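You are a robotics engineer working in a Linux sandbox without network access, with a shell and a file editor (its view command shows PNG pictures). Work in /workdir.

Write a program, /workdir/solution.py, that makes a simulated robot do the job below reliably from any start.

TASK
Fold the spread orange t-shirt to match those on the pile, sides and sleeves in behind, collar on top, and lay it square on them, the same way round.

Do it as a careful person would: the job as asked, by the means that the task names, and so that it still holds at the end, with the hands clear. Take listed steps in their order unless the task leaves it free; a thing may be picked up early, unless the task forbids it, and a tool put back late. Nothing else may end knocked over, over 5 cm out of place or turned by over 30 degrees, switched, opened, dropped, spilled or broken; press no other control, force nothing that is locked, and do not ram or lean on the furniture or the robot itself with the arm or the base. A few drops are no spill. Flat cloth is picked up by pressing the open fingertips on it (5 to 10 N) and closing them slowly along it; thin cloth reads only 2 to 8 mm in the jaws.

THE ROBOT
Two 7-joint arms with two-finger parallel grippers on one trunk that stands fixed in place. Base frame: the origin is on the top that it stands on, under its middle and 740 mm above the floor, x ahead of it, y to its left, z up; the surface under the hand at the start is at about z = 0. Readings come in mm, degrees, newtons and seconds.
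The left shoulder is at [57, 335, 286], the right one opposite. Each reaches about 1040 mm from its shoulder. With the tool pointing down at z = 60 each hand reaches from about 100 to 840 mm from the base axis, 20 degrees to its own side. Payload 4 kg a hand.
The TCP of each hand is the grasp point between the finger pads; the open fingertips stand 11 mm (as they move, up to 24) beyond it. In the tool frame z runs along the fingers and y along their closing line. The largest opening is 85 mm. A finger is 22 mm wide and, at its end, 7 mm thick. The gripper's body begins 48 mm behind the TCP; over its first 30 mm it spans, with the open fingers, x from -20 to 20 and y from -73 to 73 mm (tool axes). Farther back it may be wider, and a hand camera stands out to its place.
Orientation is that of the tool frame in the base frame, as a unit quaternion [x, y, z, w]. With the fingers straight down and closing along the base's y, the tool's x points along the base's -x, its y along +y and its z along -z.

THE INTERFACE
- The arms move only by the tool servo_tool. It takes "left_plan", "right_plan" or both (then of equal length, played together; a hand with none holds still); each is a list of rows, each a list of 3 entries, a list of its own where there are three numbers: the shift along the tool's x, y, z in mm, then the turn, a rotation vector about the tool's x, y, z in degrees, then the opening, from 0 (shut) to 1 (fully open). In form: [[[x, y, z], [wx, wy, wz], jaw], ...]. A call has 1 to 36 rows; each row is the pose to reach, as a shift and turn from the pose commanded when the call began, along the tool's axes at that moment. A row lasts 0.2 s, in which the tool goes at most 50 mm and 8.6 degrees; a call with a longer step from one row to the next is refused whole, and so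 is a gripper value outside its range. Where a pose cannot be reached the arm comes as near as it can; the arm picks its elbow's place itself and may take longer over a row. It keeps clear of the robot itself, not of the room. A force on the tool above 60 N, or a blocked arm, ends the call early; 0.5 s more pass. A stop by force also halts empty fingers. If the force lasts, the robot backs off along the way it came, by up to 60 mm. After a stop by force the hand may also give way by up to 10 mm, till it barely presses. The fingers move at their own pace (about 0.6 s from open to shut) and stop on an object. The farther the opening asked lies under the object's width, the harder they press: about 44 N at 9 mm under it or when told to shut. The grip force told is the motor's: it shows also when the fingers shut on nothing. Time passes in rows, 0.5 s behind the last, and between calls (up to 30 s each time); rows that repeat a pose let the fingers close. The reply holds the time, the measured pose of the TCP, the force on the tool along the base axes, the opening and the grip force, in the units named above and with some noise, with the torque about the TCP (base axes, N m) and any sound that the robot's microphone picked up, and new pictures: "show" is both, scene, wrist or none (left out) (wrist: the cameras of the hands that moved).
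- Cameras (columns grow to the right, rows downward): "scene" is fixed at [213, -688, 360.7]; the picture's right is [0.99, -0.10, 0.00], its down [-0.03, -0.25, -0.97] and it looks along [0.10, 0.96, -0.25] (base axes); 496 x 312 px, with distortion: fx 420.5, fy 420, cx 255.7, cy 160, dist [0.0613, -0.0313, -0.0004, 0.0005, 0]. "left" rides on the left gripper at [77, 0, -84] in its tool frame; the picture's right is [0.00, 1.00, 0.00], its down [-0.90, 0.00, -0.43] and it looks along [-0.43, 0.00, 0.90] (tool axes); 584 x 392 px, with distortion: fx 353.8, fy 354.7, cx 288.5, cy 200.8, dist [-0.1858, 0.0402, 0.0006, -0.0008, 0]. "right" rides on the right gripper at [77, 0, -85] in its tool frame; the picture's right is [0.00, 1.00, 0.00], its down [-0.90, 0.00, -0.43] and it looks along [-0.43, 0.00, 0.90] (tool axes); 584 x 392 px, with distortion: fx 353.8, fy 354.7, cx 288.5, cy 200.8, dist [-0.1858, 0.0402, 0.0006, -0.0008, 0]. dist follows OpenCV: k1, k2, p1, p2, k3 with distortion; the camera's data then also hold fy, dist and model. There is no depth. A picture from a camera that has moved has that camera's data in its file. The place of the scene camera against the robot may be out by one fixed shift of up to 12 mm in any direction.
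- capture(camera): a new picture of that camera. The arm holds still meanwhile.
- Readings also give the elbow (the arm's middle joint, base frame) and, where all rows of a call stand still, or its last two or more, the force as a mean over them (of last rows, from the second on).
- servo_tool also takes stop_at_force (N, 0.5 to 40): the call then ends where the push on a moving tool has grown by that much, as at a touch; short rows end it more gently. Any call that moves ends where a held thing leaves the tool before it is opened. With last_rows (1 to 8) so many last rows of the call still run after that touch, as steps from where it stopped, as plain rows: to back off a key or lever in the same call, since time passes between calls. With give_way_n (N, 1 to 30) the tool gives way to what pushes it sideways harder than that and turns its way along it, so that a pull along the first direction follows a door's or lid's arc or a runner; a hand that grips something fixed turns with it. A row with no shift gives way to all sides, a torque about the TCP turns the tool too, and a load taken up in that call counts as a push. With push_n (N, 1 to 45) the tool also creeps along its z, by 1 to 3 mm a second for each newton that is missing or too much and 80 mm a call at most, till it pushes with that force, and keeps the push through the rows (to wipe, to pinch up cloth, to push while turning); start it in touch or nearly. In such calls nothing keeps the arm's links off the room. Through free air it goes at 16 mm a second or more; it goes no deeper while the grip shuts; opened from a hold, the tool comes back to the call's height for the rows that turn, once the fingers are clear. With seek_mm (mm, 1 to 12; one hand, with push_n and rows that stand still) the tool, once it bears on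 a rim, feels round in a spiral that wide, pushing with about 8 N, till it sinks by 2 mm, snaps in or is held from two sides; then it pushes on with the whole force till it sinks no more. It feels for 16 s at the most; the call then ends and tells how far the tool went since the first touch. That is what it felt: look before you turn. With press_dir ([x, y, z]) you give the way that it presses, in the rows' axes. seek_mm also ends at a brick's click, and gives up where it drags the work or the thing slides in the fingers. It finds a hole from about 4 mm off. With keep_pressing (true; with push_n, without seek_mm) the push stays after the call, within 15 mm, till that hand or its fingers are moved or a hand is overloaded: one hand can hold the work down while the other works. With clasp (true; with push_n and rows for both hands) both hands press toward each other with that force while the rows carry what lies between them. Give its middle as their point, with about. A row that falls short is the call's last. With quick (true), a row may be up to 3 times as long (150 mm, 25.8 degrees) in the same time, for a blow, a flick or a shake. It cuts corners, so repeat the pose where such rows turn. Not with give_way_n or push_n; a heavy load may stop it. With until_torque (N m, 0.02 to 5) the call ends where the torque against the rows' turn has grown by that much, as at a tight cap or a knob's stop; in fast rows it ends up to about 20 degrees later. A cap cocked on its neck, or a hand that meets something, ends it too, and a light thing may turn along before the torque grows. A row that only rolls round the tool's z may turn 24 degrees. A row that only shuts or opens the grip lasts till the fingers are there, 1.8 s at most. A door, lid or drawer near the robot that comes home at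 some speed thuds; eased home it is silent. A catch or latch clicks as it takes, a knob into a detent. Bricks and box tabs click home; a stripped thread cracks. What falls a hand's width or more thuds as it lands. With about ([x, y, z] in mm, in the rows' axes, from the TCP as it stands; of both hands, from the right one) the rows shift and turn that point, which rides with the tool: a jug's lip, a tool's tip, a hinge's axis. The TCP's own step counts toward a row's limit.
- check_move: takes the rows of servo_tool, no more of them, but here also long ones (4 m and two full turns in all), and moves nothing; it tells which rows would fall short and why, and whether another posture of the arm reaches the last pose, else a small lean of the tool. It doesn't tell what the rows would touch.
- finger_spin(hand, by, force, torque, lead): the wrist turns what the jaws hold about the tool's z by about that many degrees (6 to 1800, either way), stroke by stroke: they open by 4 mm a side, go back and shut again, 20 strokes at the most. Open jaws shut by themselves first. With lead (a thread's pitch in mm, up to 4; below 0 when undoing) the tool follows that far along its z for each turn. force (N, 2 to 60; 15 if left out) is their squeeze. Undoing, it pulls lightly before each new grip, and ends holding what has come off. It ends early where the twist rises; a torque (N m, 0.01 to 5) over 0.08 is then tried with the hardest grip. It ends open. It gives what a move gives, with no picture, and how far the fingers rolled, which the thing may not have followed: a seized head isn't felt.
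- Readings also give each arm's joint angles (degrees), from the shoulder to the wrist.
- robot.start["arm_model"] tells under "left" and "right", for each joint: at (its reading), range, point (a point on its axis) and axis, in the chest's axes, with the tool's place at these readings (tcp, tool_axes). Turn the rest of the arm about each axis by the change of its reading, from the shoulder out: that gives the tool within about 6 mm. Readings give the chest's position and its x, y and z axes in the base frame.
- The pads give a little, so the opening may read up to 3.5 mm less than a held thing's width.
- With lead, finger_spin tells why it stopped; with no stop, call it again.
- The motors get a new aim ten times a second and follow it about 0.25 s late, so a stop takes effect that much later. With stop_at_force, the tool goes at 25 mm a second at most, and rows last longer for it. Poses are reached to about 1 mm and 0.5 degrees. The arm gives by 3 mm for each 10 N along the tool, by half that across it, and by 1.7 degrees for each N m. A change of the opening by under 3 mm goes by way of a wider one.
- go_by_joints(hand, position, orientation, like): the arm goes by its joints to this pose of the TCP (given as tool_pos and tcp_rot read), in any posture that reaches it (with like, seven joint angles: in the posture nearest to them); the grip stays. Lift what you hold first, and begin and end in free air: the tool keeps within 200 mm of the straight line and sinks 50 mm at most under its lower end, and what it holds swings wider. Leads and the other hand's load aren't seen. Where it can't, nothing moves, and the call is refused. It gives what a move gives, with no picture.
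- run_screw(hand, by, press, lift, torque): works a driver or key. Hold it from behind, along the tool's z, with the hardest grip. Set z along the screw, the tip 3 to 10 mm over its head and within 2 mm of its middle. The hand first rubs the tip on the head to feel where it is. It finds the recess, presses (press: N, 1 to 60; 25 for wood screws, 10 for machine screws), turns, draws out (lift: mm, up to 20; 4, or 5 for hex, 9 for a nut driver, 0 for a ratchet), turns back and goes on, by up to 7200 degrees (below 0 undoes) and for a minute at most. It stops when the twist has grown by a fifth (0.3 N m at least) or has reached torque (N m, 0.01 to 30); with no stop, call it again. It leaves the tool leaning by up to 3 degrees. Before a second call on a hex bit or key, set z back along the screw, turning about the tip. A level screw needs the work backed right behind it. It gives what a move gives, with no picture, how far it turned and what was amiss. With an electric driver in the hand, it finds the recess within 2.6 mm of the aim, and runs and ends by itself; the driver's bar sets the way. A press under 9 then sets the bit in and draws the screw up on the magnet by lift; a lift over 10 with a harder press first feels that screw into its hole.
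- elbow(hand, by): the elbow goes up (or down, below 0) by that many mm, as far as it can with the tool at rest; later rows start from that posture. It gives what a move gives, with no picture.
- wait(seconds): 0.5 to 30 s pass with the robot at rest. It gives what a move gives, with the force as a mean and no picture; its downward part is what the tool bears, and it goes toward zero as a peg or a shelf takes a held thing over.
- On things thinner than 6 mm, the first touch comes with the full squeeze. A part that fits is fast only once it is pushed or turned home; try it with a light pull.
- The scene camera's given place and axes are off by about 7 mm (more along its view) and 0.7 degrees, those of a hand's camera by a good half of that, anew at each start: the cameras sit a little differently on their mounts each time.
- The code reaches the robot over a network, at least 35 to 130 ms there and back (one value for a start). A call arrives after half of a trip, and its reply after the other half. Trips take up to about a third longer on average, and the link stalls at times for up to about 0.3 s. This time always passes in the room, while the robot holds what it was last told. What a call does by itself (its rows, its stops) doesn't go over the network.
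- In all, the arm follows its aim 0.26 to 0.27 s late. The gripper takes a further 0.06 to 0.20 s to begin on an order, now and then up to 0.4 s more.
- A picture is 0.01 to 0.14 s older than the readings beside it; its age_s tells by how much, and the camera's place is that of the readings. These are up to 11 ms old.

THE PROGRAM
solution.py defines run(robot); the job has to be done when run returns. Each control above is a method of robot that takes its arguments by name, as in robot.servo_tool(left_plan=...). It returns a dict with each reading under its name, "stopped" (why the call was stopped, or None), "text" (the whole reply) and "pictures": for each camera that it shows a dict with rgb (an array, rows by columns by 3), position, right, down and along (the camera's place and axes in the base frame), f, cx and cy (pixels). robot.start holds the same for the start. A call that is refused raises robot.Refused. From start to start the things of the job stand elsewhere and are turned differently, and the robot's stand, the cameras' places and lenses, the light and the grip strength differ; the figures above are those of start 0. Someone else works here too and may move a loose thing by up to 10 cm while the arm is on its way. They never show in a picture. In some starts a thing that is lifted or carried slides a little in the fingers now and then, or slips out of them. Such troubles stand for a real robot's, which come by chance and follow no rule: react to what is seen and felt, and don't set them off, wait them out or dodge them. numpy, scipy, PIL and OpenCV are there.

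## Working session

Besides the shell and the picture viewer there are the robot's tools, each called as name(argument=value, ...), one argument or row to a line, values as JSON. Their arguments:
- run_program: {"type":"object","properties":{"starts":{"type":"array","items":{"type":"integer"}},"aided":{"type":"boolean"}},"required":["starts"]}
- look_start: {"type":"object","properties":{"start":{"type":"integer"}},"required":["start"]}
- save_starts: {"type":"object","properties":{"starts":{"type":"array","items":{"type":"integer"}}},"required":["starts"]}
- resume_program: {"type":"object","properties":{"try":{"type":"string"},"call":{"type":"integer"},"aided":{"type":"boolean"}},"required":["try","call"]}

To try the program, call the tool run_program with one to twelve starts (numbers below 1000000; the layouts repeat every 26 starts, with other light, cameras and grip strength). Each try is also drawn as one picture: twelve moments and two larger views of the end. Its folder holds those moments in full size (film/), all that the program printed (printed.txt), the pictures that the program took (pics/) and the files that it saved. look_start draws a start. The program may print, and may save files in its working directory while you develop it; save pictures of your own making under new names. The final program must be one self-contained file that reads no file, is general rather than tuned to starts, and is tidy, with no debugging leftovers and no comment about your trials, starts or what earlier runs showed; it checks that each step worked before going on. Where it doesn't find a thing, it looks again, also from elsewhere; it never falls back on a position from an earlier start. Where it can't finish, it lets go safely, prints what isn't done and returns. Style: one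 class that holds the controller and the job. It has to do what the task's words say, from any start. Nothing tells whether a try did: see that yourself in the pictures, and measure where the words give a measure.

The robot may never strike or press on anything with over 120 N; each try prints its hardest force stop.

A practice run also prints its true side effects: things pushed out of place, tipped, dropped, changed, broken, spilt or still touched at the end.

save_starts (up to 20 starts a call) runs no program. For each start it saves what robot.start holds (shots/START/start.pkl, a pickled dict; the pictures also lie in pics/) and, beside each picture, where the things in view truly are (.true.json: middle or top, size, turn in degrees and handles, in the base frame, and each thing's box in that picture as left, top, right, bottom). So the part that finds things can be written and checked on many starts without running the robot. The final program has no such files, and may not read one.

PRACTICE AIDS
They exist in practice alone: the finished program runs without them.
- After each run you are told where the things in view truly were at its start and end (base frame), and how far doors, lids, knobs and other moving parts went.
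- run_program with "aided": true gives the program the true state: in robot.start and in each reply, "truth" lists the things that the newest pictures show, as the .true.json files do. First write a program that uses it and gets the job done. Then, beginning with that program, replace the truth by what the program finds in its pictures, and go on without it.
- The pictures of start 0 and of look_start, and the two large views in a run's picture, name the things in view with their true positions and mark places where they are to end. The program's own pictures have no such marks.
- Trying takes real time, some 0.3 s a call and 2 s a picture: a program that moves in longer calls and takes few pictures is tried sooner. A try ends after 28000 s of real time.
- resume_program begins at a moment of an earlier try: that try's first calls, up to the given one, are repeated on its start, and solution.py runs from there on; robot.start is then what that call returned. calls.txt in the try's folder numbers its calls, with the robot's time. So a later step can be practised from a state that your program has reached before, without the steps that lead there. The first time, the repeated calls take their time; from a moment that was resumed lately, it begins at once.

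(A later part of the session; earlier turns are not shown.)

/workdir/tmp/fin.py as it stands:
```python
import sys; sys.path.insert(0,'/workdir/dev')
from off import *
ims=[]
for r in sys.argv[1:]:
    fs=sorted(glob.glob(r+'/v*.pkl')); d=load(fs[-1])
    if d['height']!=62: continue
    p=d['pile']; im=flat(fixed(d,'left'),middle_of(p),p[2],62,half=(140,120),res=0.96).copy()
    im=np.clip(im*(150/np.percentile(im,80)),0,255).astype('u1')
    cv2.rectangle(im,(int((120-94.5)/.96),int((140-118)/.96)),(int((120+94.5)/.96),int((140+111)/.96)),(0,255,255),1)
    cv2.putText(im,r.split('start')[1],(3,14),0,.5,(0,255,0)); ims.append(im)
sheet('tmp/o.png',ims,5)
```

run_program(
  starts=[338,339,340,341,342,343,345,346,347,348,349,350],
)

```text
start 338: the program ran to its end; ended at 242 s after 109 calls; force stops 0; side effects: none; picture: runs/014_start338/film.png
truly, at the start (base frame, mm): orange t-shirt middle [328.0, -26.0, 2.0]; marker pack middle [470.0, -375.0, 10.0], turned -180.0 degrees; mini eraser middle [320.0, -375.0, 10.0], turned 176.0 degrees; brown mailer right inner wall middle [445.0, -471.0, 2.0], turned to 0.0 degrees (shut 90.0, open 0.0); folded orange t-shirt middle [328.0, 426.0, 31.0], turned 120.0 degrees; folded orange t-shirt middle [326.0, 438.0, 10.0], turned 118.0 degrees; brown mailer right wall top middle [445.0, -505.0, 2.0], turned to 0.0 degrees (shut 90.0, open 0.0); magnet pack middle [215.0, -375.0, 9.0], turned -177.0 degrees; brown mailer right outer wall middle [445.0, -540.0, 2.0], turned to 0.0 degrees (shut 90.0, open 0.0); brown mailer right front ear middle [537.0, -548.0, 2.0], turned to -0.0 degrees (shut 90.0, open 0.0)
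truly, at the end (base frame, mm): orange t-shirt middle [334.0, 429.0, 55.0]; marker pack middle [470.0, -375.0, 10.0], turned -180.0 degrees; mini eraser middle [320.0, -375.0, 10.0], turned 176.0 degrees; brown mailer right inner wall middle [445.0, -471.0, 2.0], turned to 0.0 degrees (shut 90.0, open 0.0); folded orange t-shirt middle [328.0, 426.0, 31.0], turned 120.0 degrees; brown mailer right wall top middle [445.0, -505.0, 2.0], turned to 0.0 degrees (shut 90.0, open 0.0); folded orange t-shirt middle [326.0, 438.0, 10.0], turned 118.0 degrees; brown mailer right outer wall middle [445.0, -540.0, 2.0], turned to 0.0 degrees (shut 90.0, open 0.0); magnet pack middle [215.0, -375.0, 9.0], turned -177.0 degrees; brown mailer right back ear middle [353.0, -548.0, 2.0], turned to 0.0 degrees (shut 90.0, open 0.0); brown mailer right front ear middle [537.0, -548.0, 2.0], turned to -0.0 degrees (shut 90.0, open 0.0); brown mailer right lid wing middle [260.0, -560.0, 2.0], turned to 0.0 degrees (shut 90.0, open 0.0)
truly, parts that move: brown mailer right inner wall turns from 90 (shut) to 0 (open) degrees: 0 at the start, 0 to 0 on the way, 0 at the end; brown mailer right wall top turns from 90 (shut) to 0 (open) degrees: 0 at the start, 0 to 0 on the way, 0 at the end; brown mailer right outer wall turns from 90 (shut) to 0 (open) degrees: 0 at the start, 0 to 0 on the way, 0 at the end; brown mailer right front ear turns from 90 (shut) to 0 (open) degrees: -0 at the start, -0 to -0 on the way, -0 at the end; brown mailer right back ear turns from 90 (shut) to 0 (open) degrees: 0 at the start, 0 to 0 on the way, 0 at the end; brown mailer right lid wing turns from 90 (shut) to 0 (open) degrees: 0 at the start, 0 to 0 on the way, 0 at the end; brown mailer lid turns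 from 90 (shut) to 0 (open) degrees: -0 at the start, -0 to -0 on the way, -0 at the end; brown mailer back wall turns from 90 (shut) to 0 (open) degrees: -0 at the start, -0 to -0 on the way, -0 at the end

start 339: the program ran to its end; ended at 321 s after 143 calls; force stops 0; side effects: none; picture: runs/014_start339/film.png
truly, at the start (base frame, mm): orange t-shirt middle [328.0, -4.0, 2.0]; marker pack middle [470.0, -425.0, 10.0], turned -180.0 degrees; mini eraser middle [320.0, -425.0, 10.0], turned 176.0 degrees; folded orange t-shirt middle [301.0, 366.0, 31.0], turned 59.0 degrees; brown mailer right inner wall middle [445.0, -521.0, 2.0], turned to 0.0 degrees (shut 90.0, open 0.0); folded orange t-shirt middle [308.0, 368.0, 10.0], turned 56.0 degrees; brown mailer right wall top middle [445.0, -555.0, 2.0], turned to 0.0 degrees (shut 90.0, open 0.0); magnet pack middle [215.0, -425.0, 9.0], turned -177.0 degrees; brown mailer right outer wall middle [445.0, -590.0, 2.0], turned to 0.0 degrees (shut 90.0, open 0.0); brown mailer right front ear middle [537.0, -597.0, 2.0], turned to -0.0 degrees (shut 90.0, open 0.0)
truly, at the end (base frame, mm): orange t-shirt middle [290.0, 370.0, 54.0]; marker pack middle [470.0, -425.0, 10.0], turned -180.0 degrees; mini eraser middle [320.0, -425.0, 10.0], turned 176.0 degrees; folded orange t-shirt middle [298.0, 376.0, 31.0], turned 57.0 degrees; brown mailer right inner wall middle [445.0, -521.0, 2.0], turned to 0.0 degrees (shut 90.0, open 0.0); folded orange t-shirt middle [306.0, 378.0, 10.0], turned 55.0 degrees; brown mailer right wall top middle [445.0, -555.0, 2.0], turned to 0.0 degrees (shut 90.0, open 0.0); magnet pack middle [215.0, -425.0, 9.0], turned -177.0 degrees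; brown mailer right outer wall middle [445.0, -590.0, 2.0], turned to 0.0 degrees (shut 90.0, open 0.0); brown mailer right back ear middle [354.0, -597.0, 2.0], turned to 0.0 degrees (shut 90.0, open 0.0); brown mailer right front ear middle [537.0, -597.0, 2.0], turned to -0.0 degrees (shut 90.0, open 0.0)
truly, parts that move: brown mailer right inner wall turns from 90 (shut) to 0 (open) degrees: 0 at the start, 0 to 0 on the way, 0 at the end; brown mailer right wall top turns from 90 (shut) to 0 (open) degrees: 0 at the start, 0 to 0 on the way, 0 at the end; brown mailer right outer wall turns from 90 (shut) to 0 (open) degrees: 0 at the start, 0 to 0 on the way, 0 at the end; brown mailer right front ear turns from 90 (shut) to 0 (open) degrees: -0 at the start, -0 to -0 on the way, -0 at the end; brown mailer right lid wing turns from 90 (shut) to 0 (open) degrees: 0 at the start, 0 to 0 on the way, 0 at the end; brown mailer right back ear turns from 90 (shut) to 0 (open) degrees: 0 at the start, 0 to 0 on the way, 0 at the end

start 340: the program ran to its end; ended at 201 s after 98 calls; force stops 0; side effects: none; picture: runs/014_start340/film.png
truly, at the start (base frame, mm): orange t-shirt middle [304.0, -64.0, 2.0]; marker pack middle [470.0, -425.0, 10.0], turned -180.0 degrees; mini eraser middle [320.0, -425.0, 10.0], turned 176.0 degrees; folded orange t-shirt middle [305.0, 359.0, 31.0], turned 62.0 degrees; folded orange t-shirt middle [312.0, 361.0, 10.0], turned 59.0 degrees; brown mailer right inner wall middle [445.0, -521.0, 2.0], turned to 0.0 degrees (shut 90.0, open 0.0); brown mailer right wall top middle [445.0, -555.0, 2.0], turned to 0.0 degrees (shut 90.0, open 0.0); magnet pack middle [215.0, -425.0, 9.0], turned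 -177.0 degrees
truly, at the end (base frame, mm): orange t-shirt middle [326.0, 349.0, 57.0]; marker pack middle [470.0, -425.0, 10.0], turned -180.0 degrees; mini eraser middle [320.0, -425.0, 10.0], turned 176.0 degrees; folded orange t-shirt middle [305.0, 359.0, 31.0], turned 62.0 degrees; folded orange t-shirt middle [312.0, 361.0, 10.0], turned 59.0 degrees; brown mailer right inner wall middle [445.0, -521.0, 2.0], turned to 0.0 degrees (shut 90.0, open 0.0); brown mailer right wall top middle [445.0, -555.0, 2.0], turned to 0.0 degrees (shut 90.0, open 0.0); magnet pack middle [215.0, -425.0, 9.0], turned -177.0 degrees; brown mailer right outer wall middle [445.0, -590.0, 2.0], turned to 0.0 degrees (shut 90.0, open 0.0); brown mailer right back ear middle [354.0, -597.0, 2.0], turned to 0.0 degrees (shut 90.0, open 0.0); brown mailer right front ear middle [537.0, -597.0, 2.0], turned to -0.0 degrees (shut 90.0, open 0.0)
truly, parts that move: brown mailer right inner wall turns from 90 (shut) to 0 (open) degrees: 0 at the start, 0 to 0 on the way, 0 at the end; brown mailer right wall top turns from 90 (shut) to 0 (open) degrees: 0 at the start, 0 to 0 on the way, 0 at the end; brown mailer right outer wall turns from 90 (shut) to 0 (open) degrees: 0 at the start, 0 to 0 on the way, 0 at the end; brown mailer right lid wing turns from 90 (shut) to 0 (open) degrees: 0 at the start, 0 to 0 on the way, 0 at the end; brown mailer right back ear turns from 90 (shut) to 0 (open) degrees: 0 at the start, 0 to 0 on the way, 0 at the end; brown mailer right front ear turns from 90 (shut) to 0 (open) degrees: -0 at the start, -0 to -0 on the way, -0 at the end; brown mailer lid turns from 90 (shut) to 0 (open) degrees: -0 at the start, -0 to -0 on the way, -0 at the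 end; brown mailer tuck flap turns from 90 (shut) to 0 (open) degrees: -0 at the start, -0 to -0 on the way, -0 at the end

start 341: the program ran to its end; ended at 343 s after 150 calls; force stops 0; side effects: none; picture: runs/014_start341/film.png
truly, at the start (base frame, mm): orange t-shirt middle [297.0, -73.0, 2.0]; marker pack middle [470.0, -475.0, 10.0], turned -180.0 degrees; mini eraser middle [320.0, -475.0, 10.0], turned 176.0 degrees; brown mailer right inner wall middle [445.0, -571.0, 2.0], turned to 0.0 degrees (shut 90.0, open 0.0); magnet pack middle [215.0, -475.0, 9.0], turned -177.0 degrees; brown mailer right wall top middle [445.0, -605.0, 2.0], turned to 0.0 degrees (shut 90.0, open 0.0); folded orange t-shirt middle [338.0, 378.0, 31.0], turned 100.0 degrees; folded orange t-shirt middle [336.0, 380.0, 10.0], turned 97.0 degrees; brown mailer right outer wall middle [445.0, -640.0, 2.0], turned to 0.0 degrees (shut 90.0, open 0.0); brown mailer right back ear middle [354.0, -647.0, 2.0], turned to 0.0 degrees (shut 90.0, open 0.0); brown mailer right front ear middle [537.0, -647.0, 2.0], turned to -0.0 degrees (shut 90.0, open 0.0)
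truly, at the end (base frame, mm): orange t-shirt middle [485.0, 68.0, 19.0]; marker pack middle [470.0, -475.0, 10.0], turned -180.0 degrees; mini eraser middle [320.0, -475.0, 10.0], turned 176.0 degrees; brown mailer right inner wall middle [445.0, -571.0, 2.0], turned to 0.0 degrees (shut 90.0, open 0.0); magnet pack middle [215.0, -475.0, 9.0], turned -177.0 degrees; brown mailer right wall top middle [445.0, -605.0, 2.0], turned to 0.0 degrees (shut 90.0, open 0.0); brown mailer right outer wall middle [445.0, -640.0, 2.0], turned to 0.0 degrees (shut 90.0, open 0.0)
truly, parts that move: brown mailer right inner wall turns from 90 (shut) to 0 (open) degrees: 0 at the start, 0 to 0 on the way, 0 at the end; brown mailer right wall top turns from 90 (shut) to 0 (open) degrees: 0 at the start, 0 to 0 on the way, 0 at the end; brown mailer right outer wall turns from 90 (shut) to 0 (open) degrees: 0 at the start, 0 to 0 on the way, 0 at the end; brown mailer right back ear turns from 90 (shut) to 0 (open) degrees: 0 at the start, 0 to 0 on the way, 0 at the end; brown mailer right front ear turns from 90 (shut) to 0 (open) degrees: -0 at the start, -0 to -0 on the way, -0 at the end; brown mailer right lid wing turns from 90 (shut) to 0 (open) degrees: 0 at the start, 0 to 0 on the way, 0 at the end
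Not done: the folded shirt cannot be carried to the pile

start 342: the program ran to its end; ended at 342 s after 162 calls; force stops 0; side effects: none; picture: runs/014_start342/film.png
truly, at the start (base frame, mm): orange t-shirt middle [296.0, -57.0, 2.0]; marker pack middle [470.0, -475.0, 10.0], turned -180.0 degrees; mini eraser middle [320.0, -475.0, 10.0], turned 176.0 degrees; brown mailer right inner wall middle [445.0, -571.0, 2.0], turned to 0.0 degrees (shut 90.0, open 0.0); folded orange t-shirt middle [311.0, 382.0, 31.0], turned 83.0 degrees; magnet pack middle [215.0, -475.0, 9.0], turned -177.0 degrees; folded orange t-shirt middle [314.0, 397.0, 10.0], turned 80.0 degrees
truly, at the end (base frame, mm): orange t-shirt middle [431.0, 18.0, 18.0]; marker pack middle [470.0, -475.0, 10.0], turned -180.0 degrees; mini eraser middle [320.0, -475.0, 10.0], turned 176.0 degrees; brown mailer right inner wall middle [445.0, -571.0, 2.0], turned to 0.0 degrees (shut 90.0, open 0.0); magnet pack middle [215.0, -475.0, 9.0], turned -177.0 degrees; brown mailer right wall top middle [445.0, -605.0, 2.0], turned to 0.0 degrees (shut 90.0, open 0.0); brown mailer right outer wall middle [445.0, -640.0, 2.0], turned to 0.0 degrees (shut 90.0, open 0.0)
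truly, parts that move: brown mailer right inner wall turns from 90 (shut) to 0 (open) degrees: 0 at the start, 0 to 0 on the way, 0 at the end; brown mailer right wall top turns from 90 (shut) to 0 (open) degrees: 0 at the start, 0 to 0 on the way, 0 at the end; brown mailer right lid wing turns from 90 (shut) to 0 (open) degrees: 0 at the start, 0 to 0 on the way, 0 at the end; brown mailer right back ear turns from 90 (shut) to 0 (open) degrees: 0 at the start, 0 to 0 on the way, 0 at the end; brown mailer right outer wall turns from 90 (shut) to 0 (open) degrees: 0 at the start, 0 to 0 on the way, 0 at the end
Not done: the folded shirt cannot be carried to the pile

start 343: the program ran to its end; ended at 214 s after 105 calls; force stops 0; side effects: none; picture: runs/014_start343/film.png
truly, at the start (base frame, mm): orange t-shirt middle [269.0, 43.0, 2.0]; marker pack middle [470.0, -325.0, 10.0], turned -180.0 degrees; mini eraser middle [320.0, -325.0, 10.0], turned 176.0 degrees; folded orange t-shirt middle [248.0, 521.0, 31.0], turned 123.0 degrees; folded orange t-shirt middle [245.0, 532.0, 10.0], turned 120.0 degrees; brown mailer right inner wall middle [445.0, -421.0, 2.0], turned to 0.0 degrees (shut 90.0, open 0.0)
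truly, at the end (base frame, mm): orange t-shirt middle [248.0, 524.0, 56.0]; marker pack middle [470.0, -325.0, 10.0], turned -180.0 degrees; mini eraser middle [320.0, -325.0, 10.0], turned 176.0 degrees; brown mailer right inner wall middle [445.0, -421.0, 2.0], turned to 0.0 degrees (shut 90.0, open 0.0); brown mailer right wall top middle [445.0, -455.0, 2.0], turned to 0.0 degrees (shut 90.0, open 0.0); folded orange t-shirt middle [248.0, 521.0, 31.0], turned 123.0 degrees; brown mailer right outer wall middle [445.0, -490.0, 2.0], turned to 0.0 degrees (shut 90.0, open 0.0); brown mailer right back ear middle [353.0, -497.0, 2.0], turned to 0.0 degrees (shut 90.0, open 0.0); folded orange t-shirt middle [245.0, 532.0, 10.0], turned 120.0 degrees; brown mailer right front ear middle [537.0, -497.0, 2.0], turned to -0.0 degrees (shut 90.0, open 0.0); magnet pack middle [215.0, -325.0, 9.0], turned -177.0 degrees; brown mailer right lid wing middle [260.0, -509.0, 2.0], turned to 0.0 degrees (shut 90.0, open 0.0); brown mailer middle [445.0, -620.0, 2.0], turned 90.0 degrees; brown mailer back wall middle [352.0, -620.0, 2.0], turned to -0.0 degrees (shut 90.0, open 0.0); brown mailer front wall middle [538.0, -620.0, 2.0], turned to 0.0 degrees (shut 90.0, open 0.0)
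truly, parts that move: brown mailer right inner wall turns from 90 (shut) to 0 (open) degrees: 0 at the start, 0 to 0 on the way, 0 at the end; brown mailer right wall top turns from 90 (shut) to 0 (open) degrees: 0 at the start, 0 to 0 on the way, 0 at the end; brown mailer right back ear turns from 90 (shut) to 0 (open) degrees: 0 at the start, 0 to 0 on the way, 0 at the end; brown mailer right lid wing turns from 90 (shut) to 0 (open) degrees: 0 at the start, 0 to 0 on the way, 0 at the end; brown mailer right outer wall turns from 90 (shut) to 0 (open) degrees: 0 at the start, 0 to 0 on the way, 0 at the end; brown mailer right front ear turns from 90 (shut) to 0 (open) degrees: -0 at the start, -0 to -0 on the way, -0 at the end; brown mailer lid turns from 90 (shut) to 0 (open) degrees: -0 at the start, -0 to -0 on the way, -0 at the end; brown mailer back wall turns from 90 (shut) to 0 (open) degrees: -0 at the start, -0 to -0 on the way, -0 at the end

start 345: the program ran to its end; ended at 297 s after 138 calls; force stops 0; side effects: none; picture: runs/014_start345/film.png
truly, at the start (base frame, mm): orange t-shirt middle [278.0, 56.0, 2.0]; marker pack middle [470.0, -325.0, 10.0], turned -180.0 degrees; folded orange t-shirt middle [357.0, 452.0, 31.0], turned 67.0 degrees; folded orange t-shirt middle [363.0, 454.0, 10.0], turned 65.0 degrees; mini eraser middle [320.0, -325.0, 10.0], turned 176.0 degrees; brown mailer right inner wall middle [445.0, -421.0, 2.0], turned to 0.0 degrees (shut 90.0, open 0.0); brown mailer right wall top middle [445.0, -455.0, 2.0], turned to 0.0 degrees (shut 90.0, open 0.0); brown mailer right front ear middle [537.0, -497.0, 2.0], turned to -0.0 degrees (shut 90.0, open 0.0); magnet pack middle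 [215.0, -325.0, 9.0], turned -177.0 degrees; brown mailer right outer wall middle [445.0, -490.0, 2.0], turned to 0.0 degrees (shut 90.0, open 0.0)
truly, at the end (base frame, mm): orange t-shirt middle [366.0, 444.0, 55.0]; marker pack middle [470.0, -325.0, 10.0], turned -180.0 degrees; mini eraser middle [320.0, -325.0, 10.0], turned 176.0 degrees; brown mailer right inner wall middle [445.0, -421.0, 2.0], turned to 0.0 degrees (shut 90.0, open 0.0); brown mailer right wall top middle [445.0, -455.0, 2.0], turned to 0.0 degrees (shut 90.0, open 0.0); folded orange t-shirt middle [357.0, 452.0, 31.0], turned 67.0 degrees; brown mailer right outer wall middle [445.0, -490.0, 2.0], turned to 0.0 degrees (shut 90.0, open 0.0); brown mailer right back ear middle [353.0, -497.0, 2.0], turned to 0.0 degrees (shut 90.0, open 0.0); folded orange t-shirt middle [363.0, 454.0, 10.0], turned 65.0 degrees; brown mailer right front ear middle [537.0, -497.0, 2.0], turned to -0.0 degrees (shut 90.0, open 0.0); magnet pack middle [215.0, -325.0, 9.0], turned -177.0 degrees; brown mailer right lid wing middle [260.0, -509.0, 2.0], turned to 0.0 degrees (shut 90.0, open 0.0); brown mailer middle [445.0, -620.0, 2.0], turned 90.0 degrees; brown mailer back wall middle [352.0, -620.0, 2.0], turned to -0.0 degrees (shut 90.0, open 0.0); brown mailer front wall middle [538.0, -620.0, 2.0], turned to 0.0 degrees (shut 90.0, open 0.0)
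truly, parts that move: brown mailer right inner wall turns from 90 (shut) to 0 (open) degrees: 0 at the start, 0 to 0 on the way, 0 at the end; brown mailer right wall top turns from 90 (shut) to 0 (open) degrees: 0 at the start, 0 to 0 on the way, 0 at the end; brown mailer right front ear turns from 90 (shut) to 0 (open) degrees: -0 at the start, -0 to -0 on the way, -0 at the end; brown mailer right outer wall turns from 90 (shut) to 0 (open) degrees: 0 at the start, 0 to 0 on the way, 0 at the end; brown mailer right back ear turns from 90 (shut) to 0 (open) degrees: 0 at the start, 0 to 0 on the way, 0 at the end; brown mailer right lid wing turns from 90 (shut) to 0 (open) degrees: 0 at the start, 0 to 0 on the way, 0 at the end; brown mailer back wall turns from 90 (shut) to 0 (open) degrees: -0 at the start, -0 to -0 on the way, -0 at the end; brown mailer front wall turns from 90 (shut) to 0 (open) degrees: 0 at the start, 0 to 0 on the way, 0 at the end

start 346: the program ran to its end; ended at 289 s after 132 calls; force stops 0; side effects: none; picture: runs/014_start346/film.png
truly, at the start (base frame, mm): orange t-shirt middle [286.0, -64.0, 2.0]; marker pack middle [470.0, -475.0, 10.0], turned -180.0 degrees; mini eraser middle [320.0, -475.0, 10.0], turned 176.0 degrees; folded orange t-shirt middle [378.0, 298.0, 31.0], turned 109.0 degrees; brown mailer right inner wall middle [445.0, -571.0, 2.0], turned to 0.0 degrees (shut 90.0, open 0.0); magnet pack middle [215.0, -475.0, 9.0], turned -177.0 degrees; folded orange t-shirt middle [375.0, 303.0, 10.0], turned 106.0 degrees; brown mailer right wall top middle [445.0, -605.0, 2.0], turned to 0.0 degrees (shut 90.0, open 0.0); brown mailer right outer wall middle [445.0, -640.0,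 2.0], turned to 0.0 degrees (shut 90.0, open 0.0); brown mailer right back ear middle [354.0, -647.0, 2.0], turned to 0.0 degrees (shut 90.0, open 0.0); brown mailer right front ear middle [537.0, -647.0, 2.0], turned to -0.0 degrees (shut 90.0, open 0.0); brown mailer right lid wing middle [260.0, -659.0, 2.0], turned to 0.0 degrees (shut 90.0, open 0.0)
truly, at the end (base frame, mm): orange t-shirt middle [376.0, 297.0, 53.0]; marker pack middle [470.0, -475.0, 10.0], turned -180.0 degrees; folded orange t-shirt middle [377.0, 298.0, 31.0], turned 109.0 degrees; mini eraser middle [320.0, -475.0, 10.0], turned 176.0 degrees; folded orange t-shirt middle [375.0, 303.0, 10.0], turned 106.0 degrees; brown mailer right inner wall middle [445.0, -571.0, 2.0], turned to 0.0 degrees (shut 90.0, open 0.0); magnet pack middle [215.0, -475.0, 9.0], turned -177.0 degrees; brown mailer right wall top middle [445.0, -605.0, 2.0], turned to 0.0 degrees (shut 90.0, open 0.0); brown mailer right outer wall middle [445.0, -640.0, 2.0], turned to 0.0 degrees (shut 90.0, open 0.0)
truly, parts that move: brown mailer right inner wall turns from 90 (shut) to 0 (open) degrees: 0 at the start, 0 to 0 on the way, 0 at the end; brown mailer right wall top turns from 90 (shut) to 0 (open) degrees: 0 at the start, 0 to 0 on the way, 0 at the end; brown mailer right outer wall turns from 90 (shut) to 0 (open) degrees: 0 at the start, 0 to 0 on the way, 0 at the end; brown mailer right back ear turns from 90 (shut) to 0 (open) degrees: 0 at the start, 0 to 0 on the way, 0 at the end; brown mailer right front ear turns from 90 (shut) to 0 (open) degrees: -0 at the start, -0 to -0 on the way, -0 at the end; brown mailer right lid wing turns from 90 (shut) to 0 (open) degrees: 0 at the start,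 0 to 0 on the way, 0 at the end

start 347: the program ran to its end; ended at 288 s after 135 calls; force stops 0; side effects: none; picture: runs/014_start347/film.png
truly, at the start (base frame, mm): orange t-shirt middle [284.0, 35.0, 2.0]; marker pack middle [470.0, -375.0, 10.0], turned -180.0 degrees; mini eraser middle [320.0, -375.0, 10.0], turned 176.0 degrees; brown mailer right inner wall middle [445.0, -471.0, 2.0], turned to 0.0 degrees (shut 90.0, open 0.0); folded orange t-shirt middle [383.0, 459.0, 31.0], turned 123.0 degrees; brown mailer right wall top middle [445.0, -505.0, 2.0], turned to 0.0 degrees (shut 90.0, open 0.0); folded orange t-shirt middle [381.0, 470.0, 10.0], turned 121.0 degrees; magnet pack middle [215.0, -375.0, 9.0], turned -177.0 degrees; brown mailer right outer wall middle [445.0, -540.0, 2.0], turned to 0.0 degrees (shut 90.0, open 0.0); brown mailer right front ear middle [537.0, -547.0, 2.0], turned to -0.0 degrees (shut 90.0, open 0.0); brown mailer right back ear middle [354.0, -547.0, 2.0], turned to 0.0 degrees (shut 90.0, open 0.0)
truly, at the end (base frame, mm): orange t-shirt middle [372.0, 458.0, 61.0]; folded orange t-shirt middle [383.0, 459.0, 31.0], turned 123.0 degrees; folded orange t-shirt middle [381.0, 470.0, 10.0], turned 121.0 degrees
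truly, parts that move: brown mailer right inner wall turns from 90 (shut) to 0 (open) degrees: 0 at the start, 0 to 0 on the way, 0 at the end; brown mailer right wall top turns from 90 (shut) to 0 (open) degrees: 0 at the start, 0 to 0 on the way, 0 at the end; brown mailer right outer wall turns from 90 (shut) to 0 (open) degrees: 0 at the start, 0 to 0 on the way, 0 at the end; brown mailer right front ear turns from 90 (shut) to 0 (open) degrees: -0 at the start, -0 to -0 on the way, -0 at the end; brown mailer right back ear turns from 90 (shut) to 0 (open) degrees: 0 at the start, 0 to 0 on the way, 0 at the end; brown mailer right lid wing turns from 90 (shut) to 0 (open) degrees: 0 at the start, 0 to 0 on the way, 0 at the end
Not done: the arms cannot reach where they are needed

start 348: the program ran to its end; ended at 209 s after 100 calls; force stops 0; side effects: none; picture: runs/014_start348/film.png
truly, at the start (base frame, mm): orange t-shirt middle [269.0, 36.0, 2.0]; marker pack middle [470.0, -325.0, 10.0], turned -180.0 degrees; mini eraser middle [320.0, -325.0, 10.0], turned 176.0 degrees; folded orange t-shirt middle [236.0, 510.0, 31.0], turned 77.0 degrees; folded orange t-shirt middle [240.0, 520.0, 10.0], turned 74.0 degrees; magnet pack middle [215.0, -325.0, 9.0], turned -177.0 degrees; brown mailer right inner wall middle [445.0, -421.0, 2.0], turned to 0.0 degrees (shut 90.0, open 0.0); brown mailer right wall top middle [445.0, -455.0, 2.0], turned to 0.0 degrees (shut 90.0, open 0.0)
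truly, at the end (base frame, mm): orange t-shirt middle [231.0, 518.0, 56.0]; marker pack middle [470.0, -325.0, 10.0], turned -180.0 degrees; mini eraser middle [320.0, -325.0, 10.0], turned 176.0 degrees; brown mailer right inner wall middle [445.0, -421.0, 2.0], turned to 0.0 degrees (shut 90.0, open 0.0); brown mailer right wall top middle [445.0, -455.0, 2.0], turned to 0.0 degrees (shut 90.0, open 0.0); folded orange t-shirt middle [237.0, 510.0, 31.0], turned 77.0 degrees; brown mailer right outer wall middle [445.0, -490.0, 2.0], turned to 0.0 degrees (shut 90.0, open 0.0); brown mailer right back ear middle [353.0, -497.0, 2.0], turned to 0.0 degrees (shut 90.0, open 0.0); folded orange t-shirt middle [240.0, 520.0, 10.0], turned 74.0 degrees; brown mailer right front ear middle [537.0, -497.0, 2.0], turned to -0.0 degrees (shut 90.0, open 0.0); magnet pack middle [215.0, -325.0, 9.0], turned -177.0 degrees; brown mailer right lid wing middle [260.0, -509.0, 2.0], turned to 0.0 degrees (shut 90.0, open 0.0); brown mailer middle [445.0, -620.0, 2.0], turned 90.0 degrees; brown mailer back wall middle [352.0, -620.0, 2.0], turned to -0.0 degrees (shut 90.0, open 0.0); brown mailer front wall middle [538.0, -620.0, 2.0], turned to 0.0 degrees (shut 90.0, open 0.0)
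truly, parts that move: brown mailer right inner wall turns from 90 (shut) to 0 (open) degrees: 0 at the start, 0 to 0 on the way, 0 at the end; brown mailer right wall top turns from 90 (shut) to 0 (open) degrees: 0 at the start, 0 to 0 on the way, 0 at the end; brown mailer right lid wing turns from 90 (shut) to 0 (open) degrees: 0 at the start, 0 to 0 on the way, 0 at the end; brown mailer right back ear turns from 90 (shut) to 0 (open) degrees: 0 at the start, 0 to 0 on the way, 0 at the end; brown mailer right outer wall turns from 90 (shut) to 0 (open) degrees: 0 at the start, 0 to 0 on the way, 0 at the end; brown mailer right front ear turns from 90 (shut) to 0 (open) degrees: -0 at the start, -0 to -0 on the way, -0 at the end; brown mailer tuck flap turns from 90 (shut) to 0 (open) degrees: -0 at the start, -0 to -0 on the way, -0 at the end; brown mailer lid turns from 90 (shut) to 0 (open) degrees: -0 at the start, -0 to -0 on the way, -0 at the end

start 349: the program ran to its end; ended at 252 s after 117 calls; force stops 0; side effects: none; picture: runs/014_start349/film.png
truly, at the start (base frame, mm): orange t-shirt middle [307.0, -64.0, 2.0]; folded orange t-shirt middle [291.0, 331.0, 31.0], turned 102.0 degrees; marker pack middle [470.0, -425.0, 10.0], turned -180.0 degrees; mini eraser middle [320.0, -425.0, 10.0], turned 176.0 degrees; folded orange t-shirt middle [289.0, 333.0, 10.0], turned 99.0 degrees
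truly, at the end (base frame, mm): orange t-shirt middle [303.0, 328.0, 56.0]; marker pack middle [470.0, -425.0, 10.0], turned -180.0 degrees; mini eraser middle [320.0, -425.0, 10.0], turned 176.0 degrees; folded orange t-shirt middle [291.0, 331.0, 31.0], turned 102.0 degrees; folded orange t-shirt middle [289.0, 333.0, 10.0], turned 99.0 degrees; brown mailer right inner wall middle [445.0, -521.0, 2.0], turned to 0.0 degrees (shut 90.0, open 0.0); brown mailer right wall top middle [445.0, -555.0, 2.0], turned to 0.0 degrees (shut 90.0, open 0.0); magnet pack middle [215.0, -425.0, 9.0], turned -177.0 degrees; brown mailer right outer wall middle [445.0, -590.0, 2.0], turned to 0.0 degrees (shut 90.0, open 0.0); brown mailer right back ear middle [353.0, -598.0, 2.0], turned to 0.0 degrees (shut 90.0, open 0.0); brown mailer right front ear middle [537.0, -598.0, 2.0], turned to -0.0 degrees (shut 90.0, open 0.0)
truly, parts that move: brown mailer right inner wall turns from 90 (shut) to 0 (open) degrees: 0 at the start, 0 to 0 on the way, 0 at the end; brown mailer right lid wing turns from 90 (shut) to 0 (open) degrees: 0 at the start, 0 to 0 on the way, 0 at the end; brown mailer right back ear turns from 90 (shut) to 0 (open) degrees: 0 at the start, 0 to 0 on the way, 0 at the end; brown mailer right wall top turns from 90 (shut) to 0 (open) degrees: 0 at the start, 0 to 0 on the way, 0 at the end; brown mailer right outer wall turns from 90 (shut) to 0 (open) degrees: 0 at the start, 0 to 0 on the way, 0 at the end; brown mailer right front ear turns from 90 (shut) to 0 (open) degrees: -0 at the start, -0 to -0 on the way, -0 at the end; brown mailer lid turns from 90 (shut) to 0 (open) degrees: -0 at the start, -0 to -0 on the way, -0 at the end; brown mailer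 tuck flap turns from 90 (shut) to 0 (open) degrees: -0 at the start, -0 to -0 on the way, -0 at the end

start 350: the program ran to its end; ended at 251 s after 120 calls; force stops 0; side effects: none; picture: runs/014_start350/film.png
truly, at the start (base frame, mm): orange t-shirt middle [285.0, -53.0, 2.0]; marker pack middle [470.0, -425.0, 10.0], turned -180.0 degrees; mini eraser middle [320.0, -425.0, 10.0], turned 176.0 degrees; folded orange t-shirt middle [271.0, 394.0, 31.0], turned 101.0 degrees; folded orange t-shirt middle [268.0, 396.0, 10.0], turned 98.0 degrees; brown mailer right inner wall middle [445.0, -521.0, 2.0], turned to 0.0 degrees (shut 90.0, open 0.0); brown mailer right wall top middle [445.0, -555.0, 2.0], turned to 0.0 degrees (shut 90.0, open 0.0); magnet pack middle [215.0, -425.0, 9.0], turned -177.0 degrees
truly, at the end (base frame, mm): orange t-shirt middle [270.0, 394.0, 54.0]; marker pack middle [470.0, -425.0, 10.0], turned -180.0 degrees; mini eraser middle [320.0, -425.0, 10.0], turned 176.0 degrees; folded orange t-shirt middle [264.0, 398.0, 31.0], turned 102.0 degrees; folded orange t-shirt middle [263.0, 399.0, 10.0], turned 99.0 degrees; brown mailer right inner wall middle [445.0, -521.0, 2.0], turned to 0.0 degrees (shut 90.0, open 0.0); brown mailer right wall top middle [445.0, -555.0, 2.0], turned to 0.0 degrees (shut 90.0, open 0.0); magnet pack middle [215.0, -425.0, 9.0], turned -177.0 degrees; brown mailer right outer wall middle [445.0, -590.0, 2.0], turned to 0.0 degrees (shut 90.0, open 0.0); brown mailer right back ear middle [354.0, -597.0, 2.0], turned to 0.0 degrees (shut 90.0, open 0.0); brown mailer right front ear middle [537.0, -597.0, 2.0], turned to -0.0 degrees (shut 90.0, open 0.0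)
truly, parts that move: brown mailer right inner wall turns from 90 (shut) to 0 (open) degrees: 0 at the start, 0 to 0 on the way, 0 at the end; brown mailer right wall top turns from 90 (shut) to 0 (open) degrees: 0 at the start, 0 to 0 on the way, 0 at the end; brown mailer right outer wall turns from 90 (shut) to 0 (open) degrees: 0 at the start, 0 to 0 on the way, 0 at the end; brown mailer right lid wing turns from 90 (shut) to 0 (open) degrees: 0 at the start, 0 to 0 on the way, 0 at the end; brown mailer right back ear turns from 90 (shut) to 0 (open) degrees: 0 at the start, 0 to 0 on the way, 0 at the end; brown mailer lid turns from 90 (shut) to 0 (open) degrees: -0 at the start, -0 to -0 on the way, -0 at the end; brown mailer tuck flap turns from 90 (shut) to 0 (open) degrees: -0 at the start, -0 to -0 on the way, -0 at the end; brown mailer back wall turns from 90 (shut) to 0 (open) degrees: -0 at the start, -0 to -0 on the way, -0 at the end
```

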